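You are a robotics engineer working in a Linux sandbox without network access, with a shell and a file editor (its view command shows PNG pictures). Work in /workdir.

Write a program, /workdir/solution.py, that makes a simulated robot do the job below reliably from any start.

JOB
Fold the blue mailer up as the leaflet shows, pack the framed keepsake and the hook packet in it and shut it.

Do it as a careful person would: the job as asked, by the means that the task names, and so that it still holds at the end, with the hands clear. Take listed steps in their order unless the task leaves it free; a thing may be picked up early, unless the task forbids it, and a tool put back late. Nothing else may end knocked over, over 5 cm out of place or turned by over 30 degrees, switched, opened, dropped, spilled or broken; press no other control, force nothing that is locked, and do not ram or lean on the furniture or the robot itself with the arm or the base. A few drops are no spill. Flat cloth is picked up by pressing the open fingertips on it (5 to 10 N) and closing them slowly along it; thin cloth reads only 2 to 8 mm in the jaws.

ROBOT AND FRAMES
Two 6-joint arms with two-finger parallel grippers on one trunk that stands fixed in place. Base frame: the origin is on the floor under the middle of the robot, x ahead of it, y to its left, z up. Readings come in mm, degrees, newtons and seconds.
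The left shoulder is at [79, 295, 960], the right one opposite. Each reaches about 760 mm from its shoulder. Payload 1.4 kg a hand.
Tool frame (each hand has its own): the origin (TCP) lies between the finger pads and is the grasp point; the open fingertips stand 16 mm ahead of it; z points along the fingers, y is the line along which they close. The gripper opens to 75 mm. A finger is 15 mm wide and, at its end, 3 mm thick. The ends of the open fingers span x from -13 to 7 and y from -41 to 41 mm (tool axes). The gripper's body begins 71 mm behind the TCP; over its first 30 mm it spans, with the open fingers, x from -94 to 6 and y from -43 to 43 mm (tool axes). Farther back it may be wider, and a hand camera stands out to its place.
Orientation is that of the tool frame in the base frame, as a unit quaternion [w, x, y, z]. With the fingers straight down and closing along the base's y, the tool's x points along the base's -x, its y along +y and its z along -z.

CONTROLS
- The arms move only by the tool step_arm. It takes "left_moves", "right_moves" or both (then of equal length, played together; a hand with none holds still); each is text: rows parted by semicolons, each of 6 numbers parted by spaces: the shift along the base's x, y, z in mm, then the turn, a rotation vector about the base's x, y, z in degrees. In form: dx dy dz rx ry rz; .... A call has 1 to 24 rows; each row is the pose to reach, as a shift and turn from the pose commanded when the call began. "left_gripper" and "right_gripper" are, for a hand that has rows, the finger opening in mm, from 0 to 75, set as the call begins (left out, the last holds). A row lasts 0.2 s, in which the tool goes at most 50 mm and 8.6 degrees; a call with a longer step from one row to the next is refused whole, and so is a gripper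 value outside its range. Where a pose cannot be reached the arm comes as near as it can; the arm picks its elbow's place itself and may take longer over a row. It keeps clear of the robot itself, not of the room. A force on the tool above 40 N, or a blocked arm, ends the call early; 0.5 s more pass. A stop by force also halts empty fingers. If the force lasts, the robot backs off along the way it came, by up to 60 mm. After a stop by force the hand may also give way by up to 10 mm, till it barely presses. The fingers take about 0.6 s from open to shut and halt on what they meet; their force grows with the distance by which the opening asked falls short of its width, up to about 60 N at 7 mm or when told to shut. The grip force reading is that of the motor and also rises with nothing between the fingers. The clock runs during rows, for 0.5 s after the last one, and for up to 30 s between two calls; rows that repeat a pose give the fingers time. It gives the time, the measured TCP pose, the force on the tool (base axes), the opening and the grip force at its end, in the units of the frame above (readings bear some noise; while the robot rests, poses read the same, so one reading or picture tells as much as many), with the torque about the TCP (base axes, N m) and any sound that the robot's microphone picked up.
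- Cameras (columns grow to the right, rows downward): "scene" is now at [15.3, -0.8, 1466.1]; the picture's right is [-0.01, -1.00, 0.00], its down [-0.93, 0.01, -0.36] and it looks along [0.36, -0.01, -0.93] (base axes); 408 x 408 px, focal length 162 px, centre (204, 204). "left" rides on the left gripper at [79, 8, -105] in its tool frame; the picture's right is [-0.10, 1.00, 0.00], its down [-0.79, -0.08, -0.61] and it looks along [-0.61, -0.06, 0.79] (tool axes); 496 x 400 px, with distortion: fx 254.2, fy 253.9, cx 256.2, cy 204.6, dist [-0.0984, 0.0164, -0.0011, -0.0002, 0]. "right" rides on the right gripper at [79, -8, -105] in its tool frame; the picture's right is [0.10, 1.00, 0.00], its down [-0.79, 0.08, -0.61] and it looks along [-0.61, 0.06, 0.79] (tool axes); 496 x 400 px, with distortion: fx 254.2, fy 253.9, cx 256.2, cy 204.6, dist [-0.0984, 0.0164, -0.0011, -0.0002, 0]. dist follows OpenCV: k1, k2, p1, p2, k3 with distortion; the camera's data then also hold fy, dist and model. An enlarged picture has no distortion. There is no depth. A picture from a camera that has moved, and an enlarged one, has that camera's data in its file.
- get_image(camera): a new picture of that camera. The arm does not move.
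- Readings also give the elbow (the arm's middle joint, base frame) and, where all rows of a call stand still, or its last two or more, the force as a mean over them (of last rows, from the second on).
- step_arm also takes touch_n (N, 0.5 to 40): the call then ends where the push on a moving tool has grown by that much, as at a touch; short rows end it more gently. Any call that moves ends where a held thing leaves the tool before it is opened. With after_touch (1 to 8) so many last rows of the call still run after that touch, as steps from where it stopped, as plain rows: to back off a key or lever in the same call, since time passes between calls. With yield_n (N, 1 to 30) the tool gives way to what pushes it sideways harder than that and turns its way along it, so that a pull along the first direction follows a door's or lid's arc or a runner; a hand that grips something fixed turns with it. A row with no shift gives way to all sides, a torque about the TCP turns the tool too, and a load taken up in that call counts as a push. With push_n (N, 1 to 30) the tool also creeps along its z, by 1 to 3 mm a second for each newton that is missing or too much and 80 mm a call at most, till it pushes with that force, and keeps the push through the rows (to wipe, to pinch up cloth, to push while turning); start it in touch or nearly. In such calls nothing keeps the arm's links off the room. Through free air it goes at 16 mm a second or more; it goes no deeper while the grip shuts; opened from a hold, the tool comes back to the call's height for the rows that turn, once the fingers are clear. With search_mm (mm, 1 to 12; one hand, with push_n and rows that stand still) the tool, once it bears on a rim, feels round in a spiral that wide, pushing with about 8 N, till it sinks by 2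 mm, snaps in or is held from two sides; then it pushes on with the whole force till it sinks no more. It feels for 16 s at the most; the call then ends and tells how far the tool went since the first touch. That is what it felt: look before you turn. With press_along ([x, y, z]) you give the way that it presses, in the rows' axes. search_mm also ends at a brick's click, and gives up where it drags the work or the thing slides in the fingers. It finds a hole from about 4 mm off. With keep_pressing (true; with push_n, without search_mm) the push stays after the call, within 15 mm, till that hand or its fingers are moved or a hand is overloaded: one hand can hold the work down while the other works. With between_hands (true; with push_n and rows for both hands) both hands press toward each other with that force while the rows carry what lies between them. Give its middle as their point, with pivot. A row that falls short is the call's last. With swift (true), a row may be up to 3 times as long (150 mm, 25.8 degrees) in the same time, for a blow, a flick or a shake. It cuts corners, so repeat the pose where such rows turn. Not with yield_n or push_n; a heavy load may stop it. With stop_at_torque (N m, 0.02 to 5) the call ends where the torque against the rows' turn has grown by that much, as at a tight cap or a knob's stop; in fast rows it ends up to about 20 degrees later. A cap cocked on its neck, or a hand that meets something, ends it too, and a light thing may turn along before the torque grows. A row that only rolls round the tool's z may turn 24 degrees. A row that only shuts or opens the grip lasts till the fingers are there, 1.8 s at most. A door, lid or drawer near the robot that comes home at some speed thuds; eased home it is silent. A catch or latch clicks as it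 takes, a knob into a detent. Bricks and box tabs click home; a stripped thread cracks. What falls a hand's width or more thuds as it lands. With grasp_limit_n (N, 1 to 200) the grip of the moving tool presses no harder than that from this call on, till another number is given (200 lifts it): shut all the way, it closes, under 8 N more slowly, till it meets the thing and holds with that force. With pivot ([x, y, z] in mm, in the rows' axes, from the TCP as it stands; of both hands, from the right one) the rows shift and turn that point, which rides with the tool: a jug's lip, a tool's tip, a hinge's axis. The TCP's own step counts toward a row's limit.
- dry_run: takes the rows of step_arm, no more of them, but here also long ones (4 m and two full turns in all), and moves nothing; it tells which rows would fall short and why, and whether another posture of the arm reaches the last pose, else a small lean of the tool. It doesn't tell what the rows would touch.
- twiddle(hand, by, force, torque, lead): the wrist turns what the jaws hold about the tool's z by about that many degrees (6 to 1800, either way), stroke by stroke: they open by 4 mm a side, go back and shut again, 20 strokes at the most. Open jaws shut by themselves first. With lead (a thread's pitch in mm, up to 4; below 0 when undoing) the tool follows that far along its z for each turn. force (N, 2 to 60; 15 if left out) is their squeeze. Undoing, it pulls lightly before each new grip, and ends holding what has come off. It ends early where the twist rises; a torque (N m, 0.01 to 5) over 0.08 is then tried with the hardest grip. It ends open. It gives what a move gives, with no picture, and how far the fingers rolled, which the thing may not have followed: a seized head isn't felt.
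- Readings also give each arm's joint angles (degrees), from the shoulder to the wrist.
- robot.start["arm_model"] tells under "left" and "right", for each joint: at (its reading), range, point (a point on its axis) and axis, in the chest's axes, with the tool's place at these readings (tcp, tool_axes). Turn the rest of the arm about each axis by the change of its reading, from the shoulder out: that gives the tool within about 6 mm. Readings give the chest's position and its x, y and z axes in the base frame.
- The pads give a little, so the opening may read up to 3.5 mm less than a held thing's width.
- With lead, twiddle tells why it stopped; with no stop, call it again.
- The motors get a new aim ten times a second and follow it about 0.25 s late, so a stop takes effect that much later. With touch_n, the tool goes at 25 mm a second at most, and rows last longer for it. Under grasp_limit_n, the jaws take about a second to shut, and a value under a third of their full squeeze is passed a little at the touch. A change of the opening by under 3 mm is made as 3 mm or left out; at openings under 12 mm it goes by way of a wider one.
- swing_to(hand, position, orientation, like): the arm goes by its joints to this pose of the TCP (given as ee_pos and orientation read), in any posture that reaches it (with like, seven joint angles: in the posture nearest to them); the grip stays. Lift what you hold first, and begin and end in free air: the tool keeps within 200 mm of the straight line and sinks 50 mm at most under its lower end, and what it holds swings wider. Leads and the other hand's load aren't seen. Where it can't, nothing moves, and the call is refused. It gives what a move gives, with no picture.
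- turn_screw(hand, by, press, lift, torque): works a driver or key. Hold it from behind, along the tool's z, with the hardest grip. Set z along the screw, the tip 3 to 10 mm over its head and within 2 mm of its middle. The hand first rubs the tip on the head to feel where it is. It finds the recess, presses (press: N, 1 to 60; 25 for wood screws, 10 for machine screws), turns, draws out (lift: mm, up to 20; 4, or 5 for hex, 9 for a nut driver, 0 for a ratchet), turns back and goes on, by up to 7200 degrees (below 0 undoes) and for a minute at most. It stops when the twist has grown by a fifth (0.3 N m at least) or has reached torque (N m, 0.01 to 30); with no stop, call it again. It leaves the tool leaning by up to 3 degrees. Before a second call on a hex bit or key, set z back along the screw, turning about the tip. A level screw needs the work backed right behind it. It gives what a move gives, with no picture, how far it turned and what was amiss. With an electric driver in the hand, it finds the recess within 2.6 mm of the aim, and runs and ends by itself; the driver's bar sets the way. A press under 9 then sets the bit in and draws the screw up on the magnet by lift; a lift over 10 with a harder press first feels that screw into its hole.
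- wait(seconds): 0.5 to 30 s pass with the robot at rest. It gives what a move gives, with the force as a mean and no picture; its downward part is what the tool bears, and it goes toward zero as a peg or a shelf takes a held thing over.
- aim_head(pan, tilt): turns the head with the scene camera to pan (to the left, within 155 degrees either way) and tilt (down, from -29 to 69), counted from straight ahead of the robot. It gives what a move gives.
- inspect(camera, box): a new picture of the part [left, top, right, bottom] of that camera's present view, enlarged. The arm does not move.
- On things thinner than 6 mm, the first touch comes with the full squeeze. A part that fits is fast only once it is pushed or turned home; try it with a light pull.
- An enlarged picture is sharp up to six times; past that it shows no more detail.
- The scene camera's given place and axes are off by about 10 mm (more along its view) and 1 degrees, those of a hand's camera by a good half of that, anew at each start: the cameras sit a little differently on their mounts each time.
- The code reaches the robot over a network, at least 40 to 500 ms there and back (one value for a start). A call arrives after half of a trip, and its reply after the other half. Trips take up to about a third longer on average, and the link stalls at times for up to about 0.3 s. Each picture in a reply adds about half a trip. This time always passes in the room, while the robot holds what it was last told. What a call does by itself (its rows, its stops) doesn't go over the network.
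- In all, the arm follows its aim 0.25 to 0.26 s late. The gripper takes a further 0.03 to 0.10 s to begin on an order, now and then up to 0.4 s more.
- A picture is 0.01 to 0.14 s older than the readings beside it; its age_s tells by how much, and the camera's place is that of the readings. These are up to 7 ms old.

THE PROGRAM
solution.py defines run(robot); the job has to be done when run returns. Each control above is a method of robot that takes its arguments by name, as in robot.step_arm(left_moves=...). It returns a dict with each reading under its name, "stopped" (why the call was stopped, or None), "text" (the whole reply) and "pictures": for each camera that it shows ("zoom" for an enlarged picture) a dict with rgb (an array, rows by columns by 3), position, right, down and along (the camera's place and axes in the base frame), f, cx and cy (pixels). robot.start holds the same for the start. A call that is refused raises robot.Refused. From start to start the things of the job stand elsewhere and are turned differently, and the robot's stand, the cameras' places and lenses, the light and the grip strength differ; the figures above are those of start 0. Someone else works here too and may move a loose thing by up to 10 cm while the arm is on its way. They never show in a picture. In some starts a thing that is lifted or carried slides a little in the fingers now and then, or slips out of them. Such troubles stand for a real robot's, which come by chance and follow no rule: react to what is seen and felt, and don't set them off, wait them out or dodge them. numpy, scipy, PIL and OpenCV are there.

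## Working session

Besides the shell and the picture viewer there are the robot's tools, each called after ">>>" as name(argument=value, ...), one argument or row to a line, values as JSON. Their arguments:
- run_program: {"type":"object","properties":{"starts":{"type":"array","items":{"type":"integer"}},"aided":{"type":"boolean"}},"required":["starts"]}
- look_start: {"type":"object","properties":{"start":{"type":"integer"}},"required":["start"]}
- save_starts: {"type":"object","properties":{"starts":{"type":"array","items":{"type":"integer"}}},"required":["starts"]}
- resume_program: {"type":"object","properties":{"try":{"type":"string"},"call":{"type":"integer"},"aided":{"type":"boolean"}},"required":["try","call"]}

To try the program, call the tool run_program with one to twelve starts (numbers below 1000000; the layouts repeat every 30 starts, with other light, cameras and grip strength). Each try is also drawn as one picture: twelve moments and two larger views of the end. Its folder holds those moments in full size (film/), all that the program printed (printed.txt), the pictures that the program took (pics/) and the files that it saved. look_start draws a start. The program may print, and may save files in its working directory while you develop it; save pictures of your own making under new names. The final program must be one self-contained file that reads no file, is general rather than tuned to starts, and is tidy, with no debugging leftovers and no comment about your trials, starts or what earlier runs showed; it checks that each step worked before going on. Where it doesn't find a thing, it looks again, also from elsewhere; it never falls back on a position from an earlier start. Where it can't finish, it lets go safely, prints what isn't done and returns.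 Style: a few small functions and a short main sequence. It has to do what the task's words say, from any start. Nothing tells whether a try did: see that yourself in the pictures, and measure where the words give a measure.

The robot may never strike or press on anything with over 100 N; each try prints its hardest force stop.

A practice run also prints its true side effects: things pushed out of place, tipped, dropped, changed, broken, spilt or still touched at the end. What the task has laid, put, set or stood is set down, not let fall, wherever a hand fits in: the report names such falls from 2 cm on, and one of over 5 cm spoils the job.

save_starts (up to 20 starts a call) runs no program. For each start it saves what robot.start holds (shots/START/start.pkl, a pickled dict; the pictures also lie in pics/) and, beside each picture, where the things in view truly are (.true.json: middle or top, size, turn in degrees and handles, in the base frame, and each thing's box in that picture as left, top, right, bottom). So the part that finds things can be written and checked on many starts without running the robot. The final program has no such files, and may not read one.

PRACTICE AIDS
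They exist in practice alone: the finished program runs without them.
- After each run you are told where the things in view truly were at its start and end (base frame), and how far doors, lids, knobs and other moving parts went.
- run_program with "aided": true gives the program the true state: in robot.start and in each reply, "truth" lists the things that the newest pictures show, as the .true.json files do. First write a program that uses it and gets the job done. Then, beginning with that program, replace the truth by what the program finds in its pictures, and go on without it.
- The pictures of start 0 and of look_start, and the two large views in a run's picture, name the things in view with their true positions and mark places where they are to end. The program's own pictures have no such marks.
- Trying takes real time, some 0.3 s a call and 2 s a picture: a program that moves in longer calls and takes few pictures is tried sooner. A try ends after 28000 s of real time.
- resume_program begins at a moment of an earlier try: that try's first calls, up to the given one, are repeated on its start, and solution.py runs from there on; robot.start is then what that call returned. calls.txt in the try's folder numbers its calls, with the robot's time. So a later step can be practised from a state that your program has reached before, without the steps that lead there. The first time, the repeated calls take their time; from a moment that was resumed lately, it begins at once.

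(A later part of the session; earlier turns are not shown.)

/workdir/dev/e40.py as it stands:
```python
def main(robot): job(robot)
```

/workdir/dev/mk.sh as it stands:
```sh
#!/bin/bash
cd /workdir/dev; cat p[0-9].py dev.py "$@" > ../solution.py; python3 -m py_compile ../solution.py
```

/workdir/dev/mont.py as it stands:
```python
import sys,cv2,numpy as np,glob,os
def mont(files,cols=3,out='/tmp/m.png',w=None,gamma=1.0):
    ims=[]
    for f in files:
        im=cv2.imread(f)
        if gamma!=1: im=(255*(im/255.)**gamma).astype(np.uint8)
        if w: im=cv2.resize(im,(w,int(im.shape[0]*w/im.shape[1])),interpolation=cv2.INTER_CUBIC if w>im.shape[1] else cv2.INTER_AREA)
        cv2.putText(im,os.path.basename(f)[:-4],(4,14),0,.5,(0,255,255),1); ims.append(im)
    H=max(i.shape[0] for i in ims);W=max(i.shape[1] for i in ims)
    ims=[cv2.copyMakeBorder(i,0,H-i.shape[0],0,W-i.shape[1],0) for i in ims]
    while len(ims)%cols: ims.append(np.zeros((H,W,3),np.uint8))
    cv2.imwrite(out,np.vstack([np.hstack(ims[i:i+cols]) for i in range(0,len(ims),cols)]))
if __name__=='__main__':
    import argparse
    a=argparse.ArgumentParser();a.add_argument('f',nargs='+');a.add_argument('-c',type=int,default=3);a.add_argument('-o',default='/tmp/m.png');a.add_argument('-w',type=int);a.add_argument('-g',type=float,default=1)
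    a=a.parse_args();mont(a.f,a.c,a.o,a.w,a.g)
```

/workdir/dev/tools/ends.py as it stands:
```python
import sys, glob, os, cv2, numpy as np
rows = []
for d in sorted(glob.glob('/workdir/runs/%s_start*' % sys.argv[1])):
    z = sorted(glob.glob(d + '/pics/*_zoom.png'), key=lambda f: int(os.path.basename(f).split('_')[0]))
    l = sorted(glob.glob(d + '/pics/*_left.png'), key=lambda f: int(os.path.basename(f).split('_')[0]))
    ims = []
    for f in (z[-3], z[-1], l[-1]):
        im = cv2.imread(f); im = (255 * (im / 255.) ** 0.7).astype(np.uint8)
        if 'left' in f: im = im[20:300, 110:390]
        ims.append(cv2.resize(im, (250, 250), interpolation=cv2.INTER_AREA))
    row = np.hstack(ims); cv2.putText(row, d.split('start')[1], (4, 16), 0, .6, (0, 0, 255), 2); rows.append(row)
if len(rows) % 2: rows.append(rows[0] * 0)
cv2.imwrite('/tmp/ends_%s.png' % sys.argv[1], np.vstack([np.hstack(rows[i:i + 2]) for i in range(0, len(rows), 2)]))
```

>>> run_program(
  starts=[290,291,292,293,294,295,296,297,298,299],
)

```text
start 290: the program ran to its end; ended at 1618 s after 637 calls; force stops 0; side effects: none; picture: runs/076_start290/film.png
truly, at the start (base frame, mm): blue mailer middle [367.0, 147.0, 741.0], turned -87.0 degrees; framed keepsake middle [489.0, -318.0, 754.0], turned 166.0 degrees; blue mailer inside top [371.0, 147.0, 743.0], turned -87.0 degrees; hook packet middle [523.0, -218.0, 754.0], turned 157.0 degrees; blue mailer front wall middle [275.0, 142.0, 741.0], turned to 0.0 degrees (shut 90.0, open 0.0); blue mailer right front ear middle [283.0, 15.0, 741.0], turned to -0.0 degrees (shut 90.0, open 0.0); blue mailer right outer wall middle [374.0, 13.0, 741.0], turned to 0.0 degrees (shut 90.0, open 0.0); blue mailer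 right wall top middle [376.0, -20.0, 741.0], turned to 0.0 degrees (shut 90.0, open 0.0); blue mailer back wall middle [459.0, 152.0, 741.0], turned to -0.0 degrees (shut 90.0, open 0.0); blue mailer right back ear middle [465.0, 25.0, 741.0], turned to 0.0 degrees (shut 90.0, open 0.0); blue mailer right inner wall middle [378.0, -54.0, 741.0], turned to 0.0 degrees (shut 90.0, open 0.0); blue mailer left front ear middle [269.0, 269.0, 741.0], turned to -0.0 degrees (shut 90.0, open 0.0); blue mailer left outer wall middle [359.0, 281.0, 741.0], turned to 0.0 degrees (shut 90.0, open 0.0); blue mailer left wall top middle [357.0, 315.0, 741.0], turned to 0.0 degrees (shut 90.0, open 0.0); blue mailer left back ear middle [450.0, 279.0, 741.0], turned to 0.0 degrees (shut 90.0, open 0.0); blue mailer lid middle [549.0, 157.0, 741.0], turned to -0.0 degrees (shut 90.0, open 0.0)
truly, at the end (base frame, mm): goods board middle [504.0, -275.0, 743.0], turned 162.0 degrees; blue mailer left wall top middle [412.0, 147.0, 803.0], turned to 80.8 degrees (shut 90.0, open 0.0); blue mailer left outer wall middle [412.0, 150.0, 772.0], turned to 89.6 degrees (shut 90.0, open 0.0); blue mailer left inner wall middle [412.0, 143.0, 774.0], turned to 98.5 degrees (shut 90.0, open 0.0); blue mailer left lid wing middle [413.0, 139.0, 778.0], turned to 89.0 degrees (shut 90.0, open 0.0)
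truly, parts that move: blue mailer front wall turns from 90 (shut) to 0 (open) degrees: 0 at the start, 0 to 143.5 on the way, 89.4 at the end; blue mailer right front ear turns from 90 (shut) to 0 (open) degrees: -0 at the start, -20 to 142.5 on the way, 89.5 at the end; blue mailer right outer wall turns from 90 (shut) to 0 (open) degrees: 0 at the start, 0 to 90.4 on the way, 89.6 at the end; blue mailer right wall top turns from 90 (shut) to 0 (open) degrees: 0 at the start, 0 to 98.3 on the way, 80.8 at the end; blue mailer back wall turns from 90 (shut) to 0 (open) degrees: -0 at the start, -0.3 to 144.4 on the way, 90.7 at the end; blue mailer right back ear turns from 90 (shut) to 0 (open) degrees: 0 at the start, -17.5 to 150.5 on the way, 89.6 at the end; blue mailer right inner wall turns from 90 (shut) to 0 (open) degrees: 0 at the start, 0 to 110.5 on the way, 98.5 at the end; blue mailer left front ear turns from 90 (shut) to 0 (open) degrees: -0 at the start, -20 to 142.4 on the way, 89.5 at the end

start 291: the program ran to its end; ended at 1343 s after 601 calls; force stops 0; side effects: none; picture: runs/076_start291/film.png
truly, at the start (base frame, mm): blue mailer middle [328.0, 28.0, 741.0], turned -108.0 degrees; framed keepsake middle [469.0, -239.0, 754.0], turned 10.0 degrees; blue mailer inside top [332.0, 27.0, 743.0], turned -108.0 degrees; hook packet middle [480.0, -344.0, 754.0], turned 1.0 degrees; blue mailer front wall middle [241.0, 57.0, 741.0], turned to 0.0 degrees (shut 90.0, open 0.0); blue mailer left front ear middle [282.0, 177.0, 741.0], turned to -0.0 degrees (shut 90.0, open 0.0); blue mailer left outer wall middle [370.0, 155.0, 741.0], turned to 0.0 degrees (shut 90.0, open 0.0); blue mailer right front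 ear middle [202.0, -65.0, 741.0], turned to -0.0 degrees (shut 90.0, open 0.0); blue mailer right inner wall middle [266.0, -163.0, 741.0], turned to 0.0 degrees (shut 90.0, open 0.0); blue mailer back wall middle [416.0, -1.0, 741.0], turned to -0.0 degrees (shut 90.0, open 0.0); blue mailer right outer wall middle [287.0, -99.0, 741.0], turned to 0.0 degrees (shut 90.0, open 0.0); blue mailer left wall top middle [381.0, 188.0, 741.0], turned to 0.0 degrees (shut 90.0, open 0.0); blue mailer right wall top middle [276.0, -131.0, 741.0], turned to 0.0 degrees (shut 90.0, open 0.0); blue mailer left back ear middle [454.0, 121.0, 741.0], turned to 0.0 degrees (shut 90.0, open 0.0); blue mailer right back ear middle [375.0, -121.0, 741.0], turned to 0.0 degrees (shut 90.0, open 0.0); blue mailer left inner wall middle [391.0, 219.0, 741.0], turned to 0.0 degrees (shut 90.0, open 0.0)
truly, at the end (base frame, mm): goods board middle [474.0, -284.0, 743.0], turned 6.0 degrees; blue mailer left wall top middle [401.0, 160.0, 803.0], turned to 81.3 degrees (shut 90.0, open 0.0); blue mailer left outer wall middle [400.0, 164.0, 772.0], turned to 89.6 degrees (shut 90.0, open 0.0); blue mailer left inner wall middle [401.0, 157.0, 774.0], turned to 97.9 degrees (shut 90.0, open 0.0); blue mailer left lid wing middle [401.0, 151.0, 778.0], turned to 93.1 degrees (shut 90.0, open 0.0)
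truly, parts that move: blue mailer front wall turns from 90 (shut) to 0 (open) degrees: 0 at the start, 0 to 146.8 on the way, 89.4 at the end; blue mailer left front ear turns from 90 (shut) to 0 (open) degrees: -0 at the start, -27.9 to 147.7 on the way, 89.5 at the end; blue mailer left outer wall turns from 90 (shut) to 0 (open) degrees: 0 at the start, 0 to 90.4 on the way, 89.6 at the end; blue mailer right front ear turns from 90 (shut) to 0 (open) degrees: -0 at the start, -27.9 to 142 on the way, 89.5 at the end; blue mailer right inner wall turns from 90 (shut) to 0 (open) degrees: 0 at the start, 0 to 111 on the way, 98.6 at the end; blue mailer back wall turns from 90 (shut) to 0 (open) degrees: -0 at the start, -0 to 144.2 on the way, 90.7 at the end; blue mailer right outer wall turns from 90 (shut) to 0 (open) degrees: 0 at the start, 0 to 90.4 on the way, 89.6 at the end; blue mailer left wall top turns from 90 (shut) to 0 (open) degrees: 0 at the start, 0 to 99.3 on the way, 81.3 at the end

start 292: the program ran to its end; ended at 1546 s after 603 calls; force stops 0; side effects: none; picture: runs/076_start292/film.png
truly, at the start (base frame, mm): blue mailer middle [414.0, 246.0, 741.0], turned -110.0 degrees; framed keepsake middle [422.0, -157.0, 754.0], turned 128.0 degrees; blue mailer inside top [418.0, 244.0, 743.0], turned -110.0 degrees; hook packet middle [510.0, -99.0, 754.0], turned 119.0 degrees; blue mailer front wall middle [328.0, 277.0, 741.0], turned to 0.0 degrees (shut 90.0, open 0.0); blue mailer left front ear middle [372.0, 396.0, 741.0], turned to -0.0 degrees (shut 90.0, open 0.0); blue mailer left outer wall middle [460.0, 372.0, 741.0], turned to 0.0 degrees (shut 90.0, open 0.0); blue mailer right front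 ear middle [286.0, 157.0, 741.0], turned to -0.0 degrees (shut 90.0, open 0.0); blue mailer back wall middle [501.0, 214.0, 741.0], turned to -0.0 degrees (shut 90.0, open 0.0); blue mailer right outer wall middle [369.0, 120.0, 741.0], turned to 0.0 degrees (shut 90.0, open 0.0); blue mailer left wall top middle [471.0, 404.0, 741.0], turned to 0.0 degrees (shut 90.0, open 0.0); blue mailer right wall top middle [357.0, 88.0, 741.0], turned to 0.0 degrees (shut 90.0, open 0.0); blue mailer left back ear middle [543.0, 335.0, 741.0], turned to 0.0 degrees (shut 90.0, open 0.0); blue mailer left inner wall middle [483.0, 435.0, 741.0], turned to 0.0 degrees (shut 90.0, open 0.0); blue mailer right back ear middle [456.0, 95.0, 741.0], turned to 0.0 degrees (shut 90.0, open 0.0); blue mailer right inner wall middle [346.0, 57.0, 741.0], turned to 0.0 degrees (shut 90.0, open 0.0)
truly, at the end (base frame, mm): blue mailer middle [403.0, 99.0, 741.0], turned -90.0 degrees; blue mailer left wall top middle [403.0, 199.0, 803.0], turned to 80.3 degrees (shut 90.0, open 0.0); blue mailer left outer wall middle [403.0, 203.0, 772.0], turned to 89.6 degrees (shut 90.0, open 0.0); blue mailer left inner wall middle [403.0, 196.0, 774.0], turned to 99.0 degrees (shut 90.0, open 0.0); blue mailer left lid wing middle [404.0, 190.0, 778.0], turned to 93.7 degrees (shut 90.0, open 0.0); blue mailer front wall middle [341.0, 99.0, 772.0], turned to 89.4 degrees (shut 90.0, open 0.0); blue mailer tuck flap middle [345.0, 99.0, 771.0], turned to 88.1 degrees (shut 90.0, open 0.0); blue mailer lid middle [404.0, 99.0, 800.0], turned to 91.4 degrees (shut 90.0, open 0.0)
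truly, parts that move: blue mailer front wall turns from 90 (shut) to 0 (open) degrees: 0 at the start, 0 to 143.2 on the way, 89.4 at the end; blue mailer left front ear turns from 90 (shut) to 0 (open) degrees: -0 at the start, -19.1 to 150.5 on the way, 89.5 at the end; blue mailer left outer wall turns from 90 (shut) to 0 (open) degrees: 0 at the start, 0 to 90.4 on the way, 89.6 at the end; blue mailer right front ear turns from 90 (shut) to 0 (open) degrees: -0 at the start, -19.1 to 142.3 on the way, 89.5 at the end; blue mailer back wall turns from 90 (shut) to 0 (open) degrees: -0 at the start, -0 to 143.5 on the way, 90.7 at the end; blue mailer right outer wall turns from 90 (shut) to 0 (open) degrees: 0 at the start, 0 to 90.5 on the way, 89.6 at the end; blue mailer left wall top turns from 90 (shut) to 0 (open) degrees: 0 at the start, 0 to 99.5 on the way, 80.3 at the end; blue mailer right wall top turns from 90 (shut) to 0 (open) degrees: 0 at the start, 0 to 98 on the way, 81.8 at the end

start 293: the program ran to its end; ended at 1385 s after 567 calls; force stops 0; side effects: none; picture: runs/076_start293/film.png
truly, at the start (base frame, mm): blue mailer middle [456.0, 99.0, 741.0], turned -90.0 degrees; framed keepsake middle [574.0, -291.0, 754.0], turned -35.0 degrees; blue mailer inside top [460.0, 99.0, 743.0], turned -90.0 degrees; hook packet middle [509.0, -373.0, 754.0], turned -44.0 degrees; blue mailer front wall middle [365.0, 98.0, 741.0], turned to 0.0 degrees (shut 90.0, open 0.0); blue mailer right front ear middle [366.0, -29.0, 741.0], turned to 0.0 degrees (shut 90.0, open 0.0); blue mailer left front ear middle [365.0, 226.0, 741.0], turned to 0.0 degrees (shut 90.0, open 0.0); blue mailer right outer wall middle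 [457.0, -35.0, 741.0], turned to 0.0 degrees (shut 90.0, open 0.0); blue mailer right wall top middle [457.0, -69.0, 741.0], turned to 0.0 degrees (shut 90.0, open 0.0); blue mailer left outer wall middle [455.0, 233.0, 741.0], turned to 0.0 degrees (shut 90.0, open 0.0); blue mailer right inner wall middle [458.0, -102.0, 741.0], turned to 0.0 degrees (shut 90.0, open 0.0); blue mailer back wall middle [549.0, 100.0, 741.0], turned to -0.0 degrees (shut 90.0, open 0.0); blue mailer left wall top middle [455.0, 267.0, 741.0], turned to 0.0 degrees (shut 90.0, open 0.0); blue mailer right back ear middle [548.0, -28.0, 741.0], turned to 0.0 degrees (shut 90.0, open 0.0); blue mailer left inner wall middle [455.0, 300.0, 741.0], turned to 0.0 degrees (shut 90.0, open 0.0); blue mailer left back ear middle [546.0, 227.0, 741.0], turned to 0.0 degrees (shut 90.0, open 0.0)
truly, at the end (base frame, mm): blue mailer middle [426.0, 53.0, 741.0], turned -90.0 degrees; goods board middle [546.0, -326.0, 743.0], turned -39.0 degrees; blue mailer left wall top middle [427.0, 153.0, 803.0], turned to 80.5 degrees (shut 90.0, open 0.0); blue mailer left outer wall middle [427.0, 157.0, 772.0], turned to 89.6 degrees (shut 90.0, open 0.0); blue mailer left inner wall middle [427.0, 150.0, 774.0], turned to 98.8 degrees (shut 90.0, open 0.0); blue mailer left lid wing middle [427.0, 145.0, 778.0], turned to 90.7 degrees (shut 90.0, open 0.0)
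truly, parts that move: blue mailer front wall turns from 90 (shut) to 0 (open) degrees: 0 at the start, 0 to 145.9 on the way, 89.4 at the end; blue mailer right front ear turns from 90 (shut) to 0 (open) degrees: 0 at the start, -26.5 to 145 on the way, 89.5 at the end; blue mailer left front ear turns from 90 (shut) to 0 (open) degrees: 0 at the start, -26.5 to 145.1 on the way, 89.5 at the end; blue mailer right outer wall turns from 90 (shut) to 0 (open) degrees: 0 at the start, -0.2 to 90.4 on the way, 89.6 at the end; blue mailer right wall top turns from 90 (shut) to 0 (open) degrees: 0 at the start, 0 to 98.8 on the way, 80.5 at the end; blue mailer left outer wall turns from 90 (shut) to 0 (open) degrees: 0 at the start, 0 to 90.4 on the way, 89.6 at the end; blue mailer right inner wall turns from 90 (shut) to 0 (open) degrees: 0 at the start, -0.1 to 110.7 on the way, 98.7 at the end; blue mailer back wall turns from 90 (shut) to 0 (open) degrees: -0 at the start, -1.1 to 144.5 on the way, 90.7 at the end

start 294: the program ran to its end; ended at 1526 s after 587 calls; force stops 0; side effects: none; picture: runs/076_start294/film.png
truly, at the start (base frame, mm): blue mailer middle [342.0, 151.0, 741.0], turned -90.0 degrees; framed keepsake middle [283.0, -235.0, 754.0], turned 120.0 degrees; blue mailer inside top [346.0, 151.0, 743.0], turned -90.0 degrees; hook packet middle [377.0, -189.0, 754.0], turned 111.0 degrees; blue mailer front wall middle [250.0, 151.0, 741.0], turned to 0.0 degrees (shut 90.0, open 0.0); blue mailer right outer wall middle [343.0, 17.0, 741.0], turned to 0.0 degrees (shut 90.0, open 0.0); blue mailer right front ear middle [252.0, 23.0, 741.0], turned to -0.0 degrees (shut 90.0, open 0.0); blue mailer back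 wall middle [434.0, 152.0, 741.0], turned to -0.0 degrees (shut 90.0, open 0.0); blue mailer right wall top middle [343.0, -17.0, 741.0], turned to 0.0 degrees (shut 90.0, open 0.0); blue mailer right back ear middle [433.0, 25.0, 741.0], turned to 0.0 degrees (shut 90.0, open 0.0); blue mailer left outer wall middle [340.0, 285.0, 741.0], turned to 0.0 degrees (shut 90.0, open 0.0); blue mailer left front ear middle [250.0, 278.0, 741.0], turned to -0.0 degrees (shut 90.0, open 0.0); blue mailer right inner wall middle [343.0, -50.0, 741.0], turned to 0.0 degrees (shut 90.0, open 0.0); blue mailer left back ear middle [431.0, 279.0, 741.0], turned to 0.0 degrees (shut 90.0, open 0.0); blue mailer left wall top middle [340.0, 319.0, 741.0], turned to 0.0 degrees (shut 90.0, open 0.0); blue mailer lid middle [524.0, 153.0, 741.0], turned to 0.0 degrees (shut 90.0, open 0.0)
truly, at the end (base frame, mm): blue mailer middle [408.0, 57.0, 741.0], turned -91.0 degrees; goods board middle [323.0, -215.0, 743.0], turned 116.0 degrees; blue mailer left wall top middle [410.0, 157.0, 803.0], turned to 80.3 degrees (shut 90.0, open 0.0); blue mailer left outer wall middle [410.0, 160.0, 772.0], turned to 89.6 degrees (shut 90.0, open 0.0); blue mailer left inner wall middle [410.0, 153.0, 774.0], turned to 98.9 degrees (shut 90.0, open 0.0); blue mailer left lid wing middle [410.0, 148.0, 778.0], turned to 90.7 degrees (shut 90.0, open 0.0)
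truly, parts that move: blue mailer front wall turns from 90 (shut) to 0 (open) degrees: 0 at the start, 0 to 144.8 on the way, 89.4 at the end; blue mailer right outer wall turns from 90 (shut) to 0 (open) degrees: 0 at the start, 0 to 90.4 on the way, 89.6 at the end; blue mailer right front ear turns from 90 (shut) to 0 (open) degrees: -0 at the start, -23.2 to 143.9 on the way, 89.5 at the end; blue mailer back wall turns from 90 (shut) to 0 (open) degrees: -0 at the start, -0.3 to 143.7 on the way, 90.7 at the end; blue mailer right wall top turns from 90 (shut) to 0 (open) degrees: 0 at the start, 0 to 97.9 on the way, 80.7 at the end; blue mailer right back ear turns from 90 (shut) to 0 (open) degrees: 0 at the start, -16.7 to 148.1 on the way, 89.6 at the end; blue mailer left outer wall turns from 90 (shut) to 0 (open) degrees: 0 at the start, 0 to 90.4 on the way, 89.6 at the end; blue mailer left front ear turns from 90 (shut) to 0 (open) degrees: -0 at the start, -23.2 to 147.7 on the way, 89.5 at the end

start 295: the program ran to its end; ended at 1845 s after 787 calls; force stops 1, the hardest at 40 N; side effects: none; picture: runs/076_start295/film.png
truly, at the start (base frame, mm): blue mailer middle [447.0, 157.0, 741.0], turned -83.0 degrees; framed keepsake middle [424.0, -161.0, 754.0], turned 90.0 degrees; blue mailer inside top [451.0, 157.0, 743.0], turned -83.0 degrees; hook packet middle [529.0, -169.0, 754.0], turned 81.0 degrees; blue mailer left inner wall middle [422.0, 356.0, 741.0], turned to 0.0 degrees (shut 90.0, open 0.0); blue mailer left front ear middle [341.0, 272.0, 741.0], turned to -0.0 degrees (shut 90.0, open 0.0); blue mailer left wall top middle [426.0, 323.0, 741.0], turned to 0.0 degrees (shut 90.0, open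 0.0); blue mailer left outer wall middle [430.0, 290.0, 741.0], turned to 0.0 degrees (shut 90.0, open 0.0); blue mailer left back ear middle [521.0, 294.0, 741.0], turned to 0.0 degrees (shut 90.0, open 0.0); blue mailer front wall middle [356.0, 145.0, 741.0], turned to 0.0 degrees (shut 90.0, open 0.0); goods board middle [469.0, -165.0, 743.0], turned 86.0 degrees
truly, at the end (base frame, mm): blue mailer middle [463.0, 81.0, 741.0], turned -108.0 degrees; blue mailer left lid wing middle [489.0, 167.0, 818.0], turned to 96.7 degrees (shut 90.0, open 0.0); blue mailer left wall top middle [495.0, 176.0, 803.0], turned to 81.3 degrees (shut 90.0, open 0.0); blue mailer left outer wall middle [496.0, 179.0, 772.0], turned to 89.6 degrees (shut 90.0, open 0.0); blue mailer tuck flap middle [401.0, 102.0, 864.0], turned to 46.0 degrees (shut 90.0, open 0.0); goods board middle [469.0, -165.0, 743.0], turned 86.0 degrees; blue mailer front wall middle [405.0, 100.0, 772.0], turned to 90.8 degrees (shut 90.0, open 0.0)
truly, parts that move: blue mailer left inner wall turns from 90 (shut) to 0 (open) degrees: 0 at the start, 0 to 102.4 on the way, 97.9 at the end; blue mailer left front ear turns from 90 (shut) to 0 (open) degrees: -0 at the start, -17.3 to 151.4 on the way, 89.6 at the end; blue mailer left wall top turns from 90 (shut) to 0 (open) degrees: 0 at the start, 0 to 99.6 on the way, 81.3 at the end; blue mailer left outer wall turns from 90 (shut) to 0 (open) degrees: 0 at the start, 0 to 90.4 on the way, 89.6 at the end; blue mailer left back ear turns from 90 (shut) to 0 (open) degrees: 0 at the start, -6.2 to 145.2 on the way, 89.6 at the end; blue mailer front wall turns from 90 (shut) to 0 (open) degrees: 0 at the start, 0 to 142.5 on the way, 90.8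 at the end; blue mailer left lid wing turns from 90 (shut) to 0 (open) degrees: 0 at the start, 0 to 162.3 on the way, 96.7 at the end; blue mailer back wall turns from 90 (shut) to 0 (open) degrees: -0 at the start, -1.2 to 143.6 on the way, 91 at the end
The job is not done; it failed at: shutting the lid

start 296: the program ran to its end; ended at 1427 s after 585 calls; force stops 0; side effects: none; picture: runs/076_start296/film.png
truly, at the start (base frame, mm): blue mailer middle [461.0, 68.0, 741.0], turned -56.0 degrees; framed keepsake middle [586.0, -284.0, 754.0], turned -103.0 degrees; blue mailer inside top [465.0, 70.0, 743.0], turned -56.0 degrees; hook packet middle [486.0, -254.0, 754.0], turned -112.0 degrees; blue mailer left front ear middle [315.0, 123.0, 741.0], turned to -0.0 degrees (shut 90.0, open 0.0); blue mailer front wall middle [385.0, 17.0, 741.0], turned to 0.0 degrees (shut 90.0, open 0.0); blue mailer left outer wall middle [387.0, 179.0, 741.0], turned to 0.0 degrees (shut 90.0, open 0.0); blue mailer left wall top middle [368.0, 207.0, 741.0], turned to 0.0 degrees (shut 90.0, open 0.0); blue mailer left inner wall middle [350.0, 235.0, 741.0], turned to 0.0 degrees (shut 90.0, open 0.0); blue mailer left back ear middle [466.0, 224.0, 741.0], turned to 0.0 degrees (shut 90.0, open 0.0); blue mailer back wall middle [538.0, 119.0, 741.0], turned to -0.0 degrees (shut 90.0, open 0.0); blue mailer right front ear middle [456.0, -89.0, 741.0], turned to -0.0 degrees (shut 90.0, open 0.0); blue mailer right outer wall middle [536.0, -44.0, 741.0], turned to 0.0 degrees (shut 90.0, open 0.0); blue mailer right wall top middle [554.0, -72.0, 741.0], turned to 0.0 degrees (shut 90.0, open 0.0); blue mailer left lid wing middle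 [551.0, 265.0, 741.0], turned to 0.0 degrees (shut 90.0, open 0.0); blue mailer right back ear middle [607.0, 12.0, 741.0], turned to 0.0 degrees (shut 90.0, open 0.0)
truly, at the end (base frame, mm): blue mailer left wall top middle [404.0, 161.0, 803.0], turned to 80.7 degrees (shut 90.0, open 0.0); blue mailer left outer wall middle [404.0, 164.0, 772.0], turned to 89.6 degrees (shut 90.0, open 0.0); goods board middle [543.0, -271.0, 743.0], turned -107.0 degrees; blue mailer left inner wall middle [404.0, 157.0, 774.0], turned to 98.5 degrees (shut 90.0, open 0.0); blue mailer left lid wing middle [405.0, 153.0, 778.0], turned to 89.0 degrees (shut 90.0, open 0.0)
truly, parts that move: blue mailer left front ear turns from 90 (shut) to 0 (open) degrees: -0 at the start, -26.8 to 144.9 on the way, 89.5 at the end; blue mailer front wall turns from 90 (shut) to 0 (open) degrees: 0 at the start, 0 to 146 on the way, 89.4 at the end; blue mailer left outer wall turns from 90 (shut) to 0 (open) degrees: 0 at the start, 0 to 90.4 on the way, 89.6 at the end; blue mailer left wall top turns from 90 (shut) to 0 (open) degrees: 0 at the start, 0 to 99.5 on the way, 80.7 at the end; blue mailer left inner wall turns from 90 (shut) to 0 (open) degrees: 0 at the start, 0 to 111.6 on the way, 98.5 at the end; blue mailer left back ear turns from 90 (shut) to 0 (open) degrees: 0 at the start, -17.5 to 148.3 on the way, 89.6 at the end; blue mailer back wall turns from 90 (shut) to 0 (open) degrees: -0 at the start, -0 to 143.7 on the way, 90.7 at the end; blue mailer right front ear turns from 90 (shut) to 0 (open) degrees: -0 at the start, -26.8 to 142.9 on the way, 89.5 at the end

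start 297: the program ran to its end; ended at 1258 s after 555 calls; force stops 0; side effects: none; picture: runs/076_start297/film.png
truly, at the start (base frame, mm): blue mailer middle [363.0, 113.0, 741.0], turned -93.0 degrees; framed keepsake middle [374.0, -257.0, 754.0], turned -57.0 degrees; blue mailer inside top [367.0, 113.0, 743.0], turned -93.0 degrees; hook packet middle [282.0, -308.0, 754.0], turned -66.0 degrees; blue mailer front wall middle [272.0, 118.0, 741.0], turned to 0.0 degrees (shut 90.0, open 0.0); blue mailer left front ear middle [279.0, 245.0, 741.0], turned to -0.0 degrees (shut 90.0, open 0.0); blue mailer right inner wall middle [353.0, -88.0, 741.0], turned to 0.0 degrees (shut 90.0, open 0.0); blue mailer left outer wall middle [370.0, 247.0, 741.0], turned to 0.0 degrees (shut 90.0, open 0.0); goods board middle [335.0, -279.0, 743.0], turned -61.0 degrees; blue mailer right front ear middle [266.0, -9.0, 741.0], turned to -0.0 degrees (shut 90.0, open 0.0); blue mailer back wall middle [455.0, 109.0, 741.0], turned to -0.0 degrees (shut 90.0, open 0.0); blue mailer right outer wall middle [357.0, -20.0, 741.0], turned to 0.0 degrees (shut 90.0, open 0.0); blue mailer right wall top middle [355.0, -54.0, 741.0], turned to 0.0 degrees (shut 90.0, open 0.0); blue mailer left wall top middle [372.0, 281.0, 741.0], turned to 0.0 degrees (shut 90.0, open 0.0); blue mailer left back ear middle [460.0, 236.0, 741.0], turned to 0.0 degrees (shut 90.0, open 0.0); blue mailer right back ear middle [447.0, -18.0, 741.0], turned to 0.0 degrees (shut 90.0, open 0.0)
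truly, at the end (base frame, mm): goods board middle [335.0, -279.0, 743.0], turned -61.0 degrees; blue mailer left wall top middle [413.0, 155.0, 803.0], turned to 80.4 degrees (shut 90.0, open 0.0); blue mailer left outer wall middle [413.0, 158.0, 772.0], turned to 89.6 degrees (shut 90.0, open 0.0); blue mailer left inner wall middle [413.0, 151.0, 774.0], turned to 98.8 degrees (shut 90.0, open 0.0); blue mailer left lid wing middle [413.0, 145.0, 778.0], turned to 94.6 degrees (shut 90.0, open 0.0)
truly, parts that move: blue mailer front wall turns from 90 (shut) to 0 (open) degrees: 0 at the start, 0 to 145.1 on the way, 89.4 at the end; blue mailer left front ear turns from 90 (shut) to 0 (open) degrees: -0 at the start, -24.2 to 145.8 on the way, 89.5 at the end; blue mailer right inner wall turns from 90 (shut) to 0 (open) degrees: 0 at the start, 0 to 110.9 on the way, 98.4 at the end; blue mailer left outer wall turns from 90 (shut) to 0 (open) degrees: 0 at the start, 0 to 90.4 on the way, 89.6 at the end; blue mailer right front ear turns from 90 (shut) to 0 (open) degrees: -0 at the start, -24.2 to 143.7 on the way, 89.5 at the end; blue mailer back wall turns from 90 (shut) to 0 (open) degrees: -0 at the start, -0.4 to 143.9 on the way, 90.7 at the end; blue mailer right outer wall turns from 90 (shut) to 0 (open) degrees: 0 at the start, 0 to 90.4 on the way, 89.6 at the end; blue mailer right wall top turns from 90 (shut) to 0 (open) degrees: 0 at the start, 0 to 98.1 on the way, 80.8 at the end

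start 298: the program ran to its end; ended at 1427 s after 609 calls; force stops 0; side effects: none; picture: runs/076_start298/film.png
truly, at the start (base frame, mm): blue mailer middle [421.0, 211.0, 741.0], turned -67.0 degrees; framed keepsake middle [492.0, -180.0, 754.0], turned -29.0 degrees; blue mailer inside top [425.0, 213.0, 743.0], turned -67.0 degrees; hook packet middle [435.0, -268.0, 754.0], turned -38.0 degrees; blue mailer front wall middle [337.0, 175.0, 741.0], turned to 0.0 degrees (shut 90.0, open 0.0); blue mailer right front ear middle [388.0, 58.0, 741.0], turned to -0.0 degrees (shut 90.0, open 0.0); blue mailer left front ear middle [287.0, 292.0, 741.0], turned to -0.0 degrees (shut 90.0, open 0.0); blue mailer right outer wall middle [474.0, 88.0, 741.0], turned to 0.0 degrees (shut 90.0, open 0.0); blue mailer right wall top middle [488.0, 57.0, 741.0], turned to 0.0 degrees (shut 90.0, open 0.0); blue mailer left outer wall middle [368.0, 334.0, 741.0], turned to 0.0 degrees (shut 90.0, open 0.0); blue mailer right inner wall middle [501.0, 26.0, 741.0], turned to 0.0 degrees (shut 90.0, open 0.0); blue mailer back wall middle [506.0, 248.0, 741.0], turned to -0.0 degrees (shut 90.0, open 0.0); blue mailer left wall top middle [355.0, 365.0, 741.0], turned to 0.0 degrees (shut 90.0, open 0.0); blue mailer right back ear middle [555.0, 130.0, 741.0], turned to 0.0 degrees (shut 90.0, open 0.0); blue mailer left inner wall middle [341.0, 396.0, 741.0], turned to 0.0 degrees (shut 90.0, open 0.0); blue mailer left back ear middle [454.0, 364.0, 741.0], turned to 0.0 degrees (shut 90.0, open 0.0)
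truly, at the end (base frame, mm): blue mailer left wall top middle [415.0, 159.0, 803.0], turned to 80.6 degrees (shut 90.0, open 0.0); goods board middle [468.0, -217.0, 743.0], turned -33.0 degrees; blue mailer left outer wall middle [415.0, 162.0, 772.0], turned to 89.6 degrees (shut 90.0, open 0.0); blue mailer left inner wall middle [415.0, 155.0, 774.0], turned to 98.6 degrees (shut 90.0, open 0.0); blue mailer left lid wing middle [416.0, 150.0, 778.0], turned to 92.8 degrees (shut 90.0, open 0.0)
truly, parts that move: blue mailer front wall turns from 90 (shut) to 0 (open) degrees: 0 at the start, 0 to 144.9 on the way, 89.4 at the end; blue mailer right front ear turns from 90 (shut) to 0 (open) degrees: -0 at the start, -23.7 to 142.6 on the way, 89.5 at the end; blue mailer left front ear turns from 90 (shut) to 0 (open) degrees: -0 at the start, -23.7 to 147.4 on the way, 89.5 at the end; blue mailer right outer wall turns from 90 (shut) to 0 (open) degrees: 0 at the start, 0 to 90.5 on the way, 89.6 at the end; blue mailer right wall top turns from 90 (shut) to 0 (open) degrees: 0 at the start, 0 to 98.4 on the way, 81.3 at the end; blue mailer left outer wall turns from 90 (shut) to 0 (open) degrees: 0 at the start, 0 to 90.4 on the way, 89.6 at the end; blue mailer right inner wall turns from 90 (shut) to 0 (open) degrees: 0 at the start, 0 to 110.5 on the way, 97.9 at the end; blue mailer back wall turns from 90 (shut) to 0 (open) degrees: -0 at the start, -0 to 143.8 on the way, 90.7 at the end

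start 299: the program ran to its end; ended at 1276 s after 518 calls; force stops 0; side effects: none; picture: runs/076_start299/film.png
truly, at the start (base frame, mm): blue mailer middle [438.0, 134.0, 741.0], turned -64.0 degrees; framed keepsake middle [507.0, -260.0, 754.0], turned -33.0 degrees; blue mailer inside top [442.0, 135.0, 743.0], turned -64.0 degrees; hook packet middle [443.0, -344.0, 754.0], turned -42.0 degrees; blue mailer left inner wall middle [350.0, 314.0, 741.0], turned to 0.0 degrees (shut 90.0, open 0.0); blue mailer left wall top middle [365.0, 285.0, 741.0], turned to 0.0 degrees (shut 90.0, open 0.0); blue mailer left back ear middle [464.0, 288.0, 741.0], turned to 0.0 degrees (shut 90.0, open 0.0); blue mailer left outer wall middle [379.0, 254.0, 741.0], turned to 0.0 degrees (shut 90.0, open 0.0); blue mailer left lid wing middle [553.0, 317.0, 741.0], turned to 0.0 degrees (shut 90.0, open 0.0); goods board middle [480.0, -296.0, 743.0], turned -37.0 degrees; blue mailer left front ear middle [301.0, 208.0, 741.0], turned to -0.0 degrees (shut 90.0, open 0.0); blue mailer back wall middle [521.0, 174.0, 741.0], turned to -0.0 degrees (shut 90.0, open 0.0); blue mailer lid middle [602.0, 213.0, 741.0], turned to -0.0 degrees (shut 90.0, open 0.0)
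truly, at the end (base frame, mm): goods board middle [480.0, -296.0, 743.0], turned -37.0 degrees; blue mailer left wall top middle [383.0, 178.0, 803.0], turned to 80.8 degrees (shut 90.0, open 0.0); blue mailer left outer wall middle [383.0, 181.0, 772.0], turned to 89.6 degrees (shut 90.0, open 0.0); blue mailer left inner wall middle [383.0, 174.0, 774.0], turned to 98.4 degrees (shut 90.0, open 0.0); blue mailer left lid wing middle [384.0, 170.0, 778.0], turned to 89.7 degrees (shut 90.0, open 0.0)
truly, parts that move: blue mailer left inner wall turns from 90 (shut) to 0 (open) degrees: 0 at the start, 0 to 109.6 on the way, 98.4 at the end; blue mailer left wall top turns from 90 (shut) to 0 (open) degrees: 0 at the start, 0 to 99.4 on the way, 80.8 at the end; blue mailer left back ear turns from 90 (shut) to 0 (open) degrees: 0 at the start, -20 to 147.8 on the way, 89.6 at the end; blue mailer left outer wall turns from 90 (shut) to 0 (open) degrees: 0 at the start, 0 to 90.4 on the way, 89.6 at the end; blue mailer left lid wing turns from 90 (shut) to 0 (open) degrees: 0 at the start, 0 to 155.1 on the way, 89.7 at the end; blue mailer left front ear turns from 90 (shut) to 0 (open) degrees: -0 at the start, -27.9 to 149 on the way, 89.5 at the end; blue mailer back wall turns from 90 (shut) to 0 (open) degrees: -0 at the start, -0.4 to 144.7 on the way, 90.7 at the end; blue mailer lid turns from 90 (shut) to 0 (open) degrees: -0 at the start, -15.3 to 91.5 on the way, 91.4 at the end
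```

```bash
cd /workdir/dev && python3 tools/ends.py 076
```

```text
(no output)
```

View /tmp/ends_076.png

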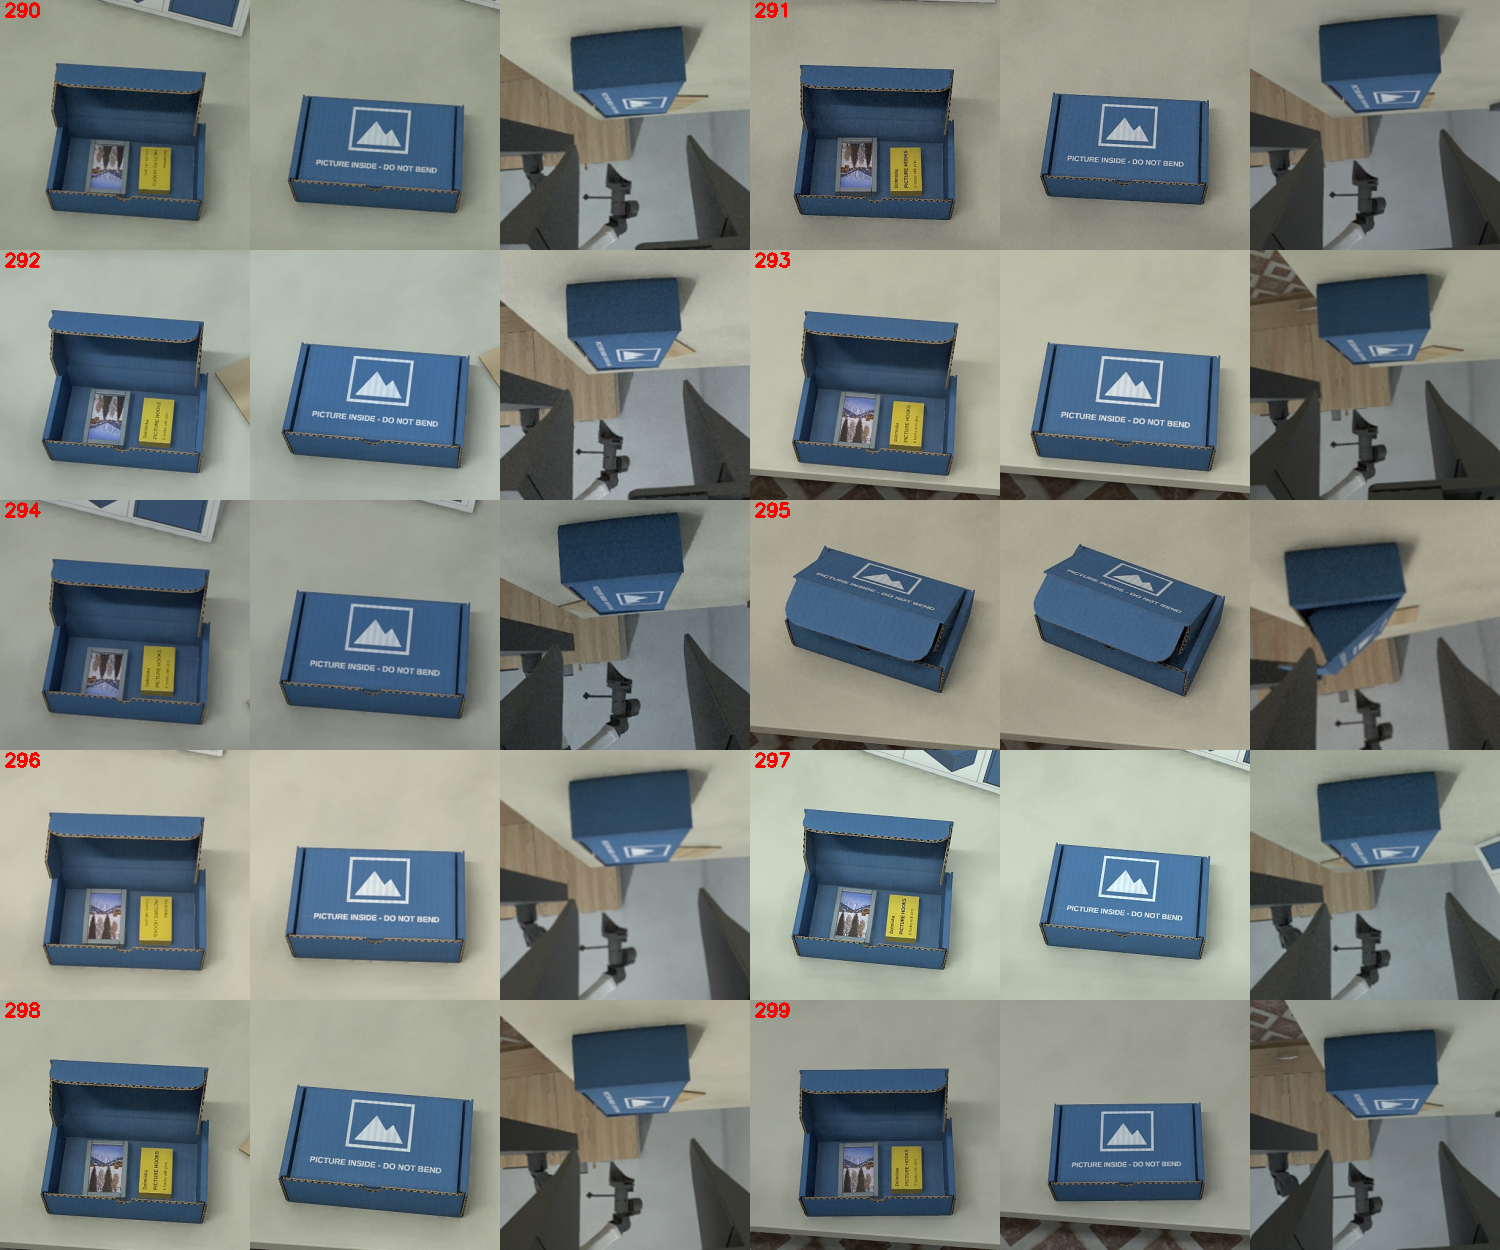

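```bash
cd /workdir/runs/076_start295 && ls pics/*.png | xargs -n1 basename | awk -F_ '$1>560' | sed 's/.png//' | tr '\n' ' '; echo; awk '$1>560 && ($4!="step_arm")' calls.txt | cut -c1-100 | tr '\n' ';'; echo; grep -n "stop" calls.txt | cut -c1-160
```

```text
579_zoom 583_zoom 591_zoom 595_zoom 602_zoom 607_zoom 610_zoom 637_zoom 644_zoom 664_zoom 670_zoom 707_zoom 711_left 720_zoom 753_zoom 757_left 768_zoom 801_zoom 805_left 816_zoom 849_zoom 853_left 
570 1269.6 s wait;576 1287.5 s inspect;581 1303.0 s wait;583 1304.9 s inspect;587 1312.3 s wait;593 1337.9 s wait;602 1359.1 s inspect;607 1374.9 s wait;608 1375.0 s inspect;612 1383.0 s wait;634 1440.8 s wait;641 1466.3 s wait;643 1470.3 s inspect;646 1478.4 s wait;647 1478.5 s get_image;654 1499.7 s wait;656 1501.7 s inspect;660 1509.4 s wait;679 1558.1 s wait;686 1583.5 s wait;688 1587.5 s inspect;691 1595.9 s wait;692 1596.0 s get_image;699 1617.6 s wait;703 1623.2 s inspect;707 1631.0 s wait;726 1679.6 s wait;733 1705.3 s wait;735 1709.2 s inspect;738 1717.9 s wait;739 1718.0 s get_image;746 1739.3 s wait;749 1743.0 s inspect;753 1750.7 s wait;772 1799.7 s wait;779 1824.9 s wait;781 1827.8 s inspect;784 1836.8 s wait;785 1836.9 s get_image;
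```

```bash
cd /workdir/runs/076_start295/pics && python3 /workdir/dev/mont.py 664_zoom.png 670_zoom.png 707_zoom.png 711_left.png 720_zoom.png 753_zoom.png 757_left.png 801_zoom.png -c 4 -w 380 -g 0.7; cd /workdir/dev && cat > /workdir/solution.py <<'EOF'
def run(robot):
    r = robot.wait(seconds=0.5)
    print({k: r[k] for k in ('left_ee_pos', 'left_opening', 'left_ft_force', 'right_ee_pos', 'right_ft_force')})
    seen = {}
    for cam in ('left', 'right', 'scene'):
        for t in robot.get_image(camera=cam)['truth']: seen[t['name']] = t
    print({k[12:]: t['now'] for k, t in seen.items() if any(w in k for w in ('lid', 'tuck', 'front wall', 'back wall'))}, {k: seen['blue mailer'][k] for k in ('centre', 'yaw', 'tilt')})
    robot.inspect(camera='scene', box=[150, 170, 250, 260])
EOF
```

```text
(no output)
```

View /tmp/m.png

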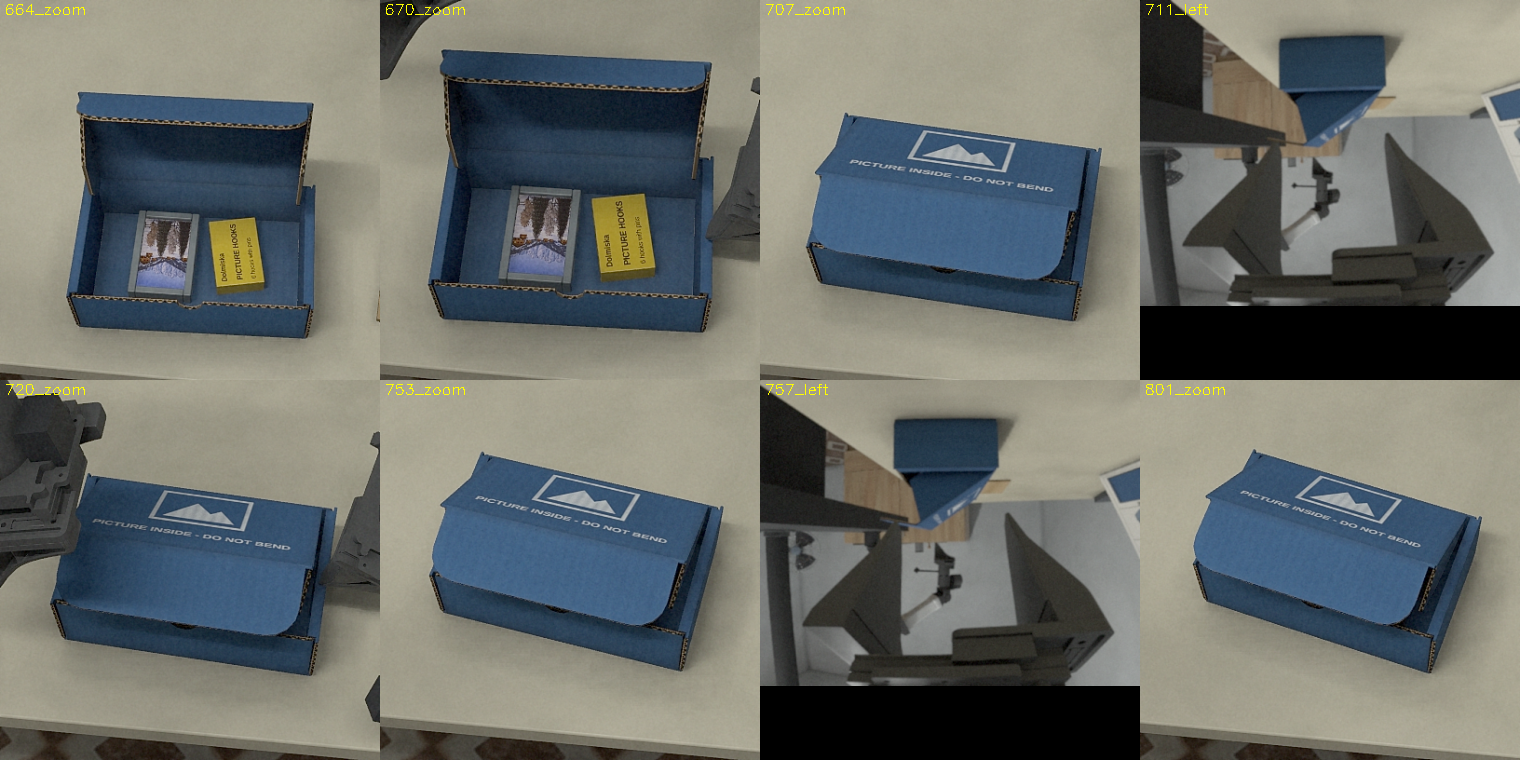

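```bash
cd /workdir/dev && ./mk.sh e40.py
```

```text
(no output)
```

>>> run_program(
  starts=[295],
  aided=true,
)

```text
start 295: the program ran to its end; ended at 1763 s after 748 calls; force stops 0; side effects: none; picture: runs/077_start295/film.png
truly, at the start (base frame, mm): blue mailer middle [447.0, 157.0, 741.0], turned -83.0 degrees; framed keepsake middle [424.0, -161.0, 754.0], turned 90.0 degrees; blue mailer inside top [451.0, 157.0, 743.0], turned -83.0 degrees; hook packet middle [529.0, -169.0, 754.0], turned 81.0 degrees; blue mailer left inner wall middle [422.0, 356.0, 741.0], turned to 0.0 degrees (shut 90.0, open 0.0); blue mailer left front ear middle [341.0, 272.0, 741.0], turned to -0.0 degrees (shut 90.0, open 0.0); blue mailer left wall top middle [426.0, 323.0, 741.0], turned to 0.0 degrees (shut 90.0, open 0.0); blue mailer left outer wall middle [430.0, 290.0, 741.0], turned to 0.0 degrees (shut 90.0, open 0.0); blue mailer left back ear middle [521.0, 294.0, 741.0], turned to 0.0 degrees (shut 90.0, open 0.0); blue mailer front wall middle [356.0, 145.0, 741.0], turned to 0.0 degrees (shut 90.0, open 0.0); goods board middle [469.0, -165.0, 743.0], turned 86.0 degrees
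truly, at the end (base frame, mm): blue mailer middle [457.0, 85.0, 741.0], turned -109.0 degrees; blue mailer left lid wing middle [483.0, 170.0, 818.0], turned to 96.2 degrees (shut 90.0, open 0.0); blue mailer left wall top middle [489.0, 180.0, 803.0], turned to 81.1 degrees (shut 90.0, open 0.0); blue mailer left outer wall middle [490.0, 183.0, 772.0], turned to 89.6 degrees (shut 90.0, open 0.0); blue mailer tuck flap middle [395.0, 106.0, 864.0], turned to 45.3 degrees (shut 90.0, open 0.0); blue mailer front wall middle [399.0, 105.0, 772.0], turned to 90.8 degrees (shut 90.0, open 0.0); goods board middle [469.0, -165.0, 743.0], turned 86.0 degrees
truly, parts that move: blue mailer left inner wall turns from 90 (shut) to 0 (open) degrees: 0 at the start, 0 to 101.7 on the way, 98.1 at the end; blue mailer left front ear turns from 90 (shut) to 0 (open) degrees: -0 at the start, -20.4 to 151.8 on the way, 89.6 at the end; blue mailer left wall top turns from 90 (shut) to 0 (open) degrees: 0 at the start, 0 to 99.7 on the way, 81.1 at the end; blue mailer left outer wall turns from 90 (shut) to 0 (open) degrees: 0 at the start, 0 to 90.4 on the way, 89.6 at the end; blue mailer left back ear turns from 90 (shut) to 0 (open) degrees: 0 at the start, -5.6 to 145.5 on the way, 89.6 at the end; blue mailer front wall turns from 90 (shut) to 0 (open) degrees: 0 at the start, 0 to 143.7 on the way, 90.8 at the end; blue mailer left lid wing turns from 90 (shut) to 0 (open) degrees: 0 at the start, 0 to 161.5 on the way, 96.2 at the end; blue mailer back wall turns from 90 (shut) to 0 (open) degrees: -0 at the start, -2.2 to 143.5 on the way, 91 at the end
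```

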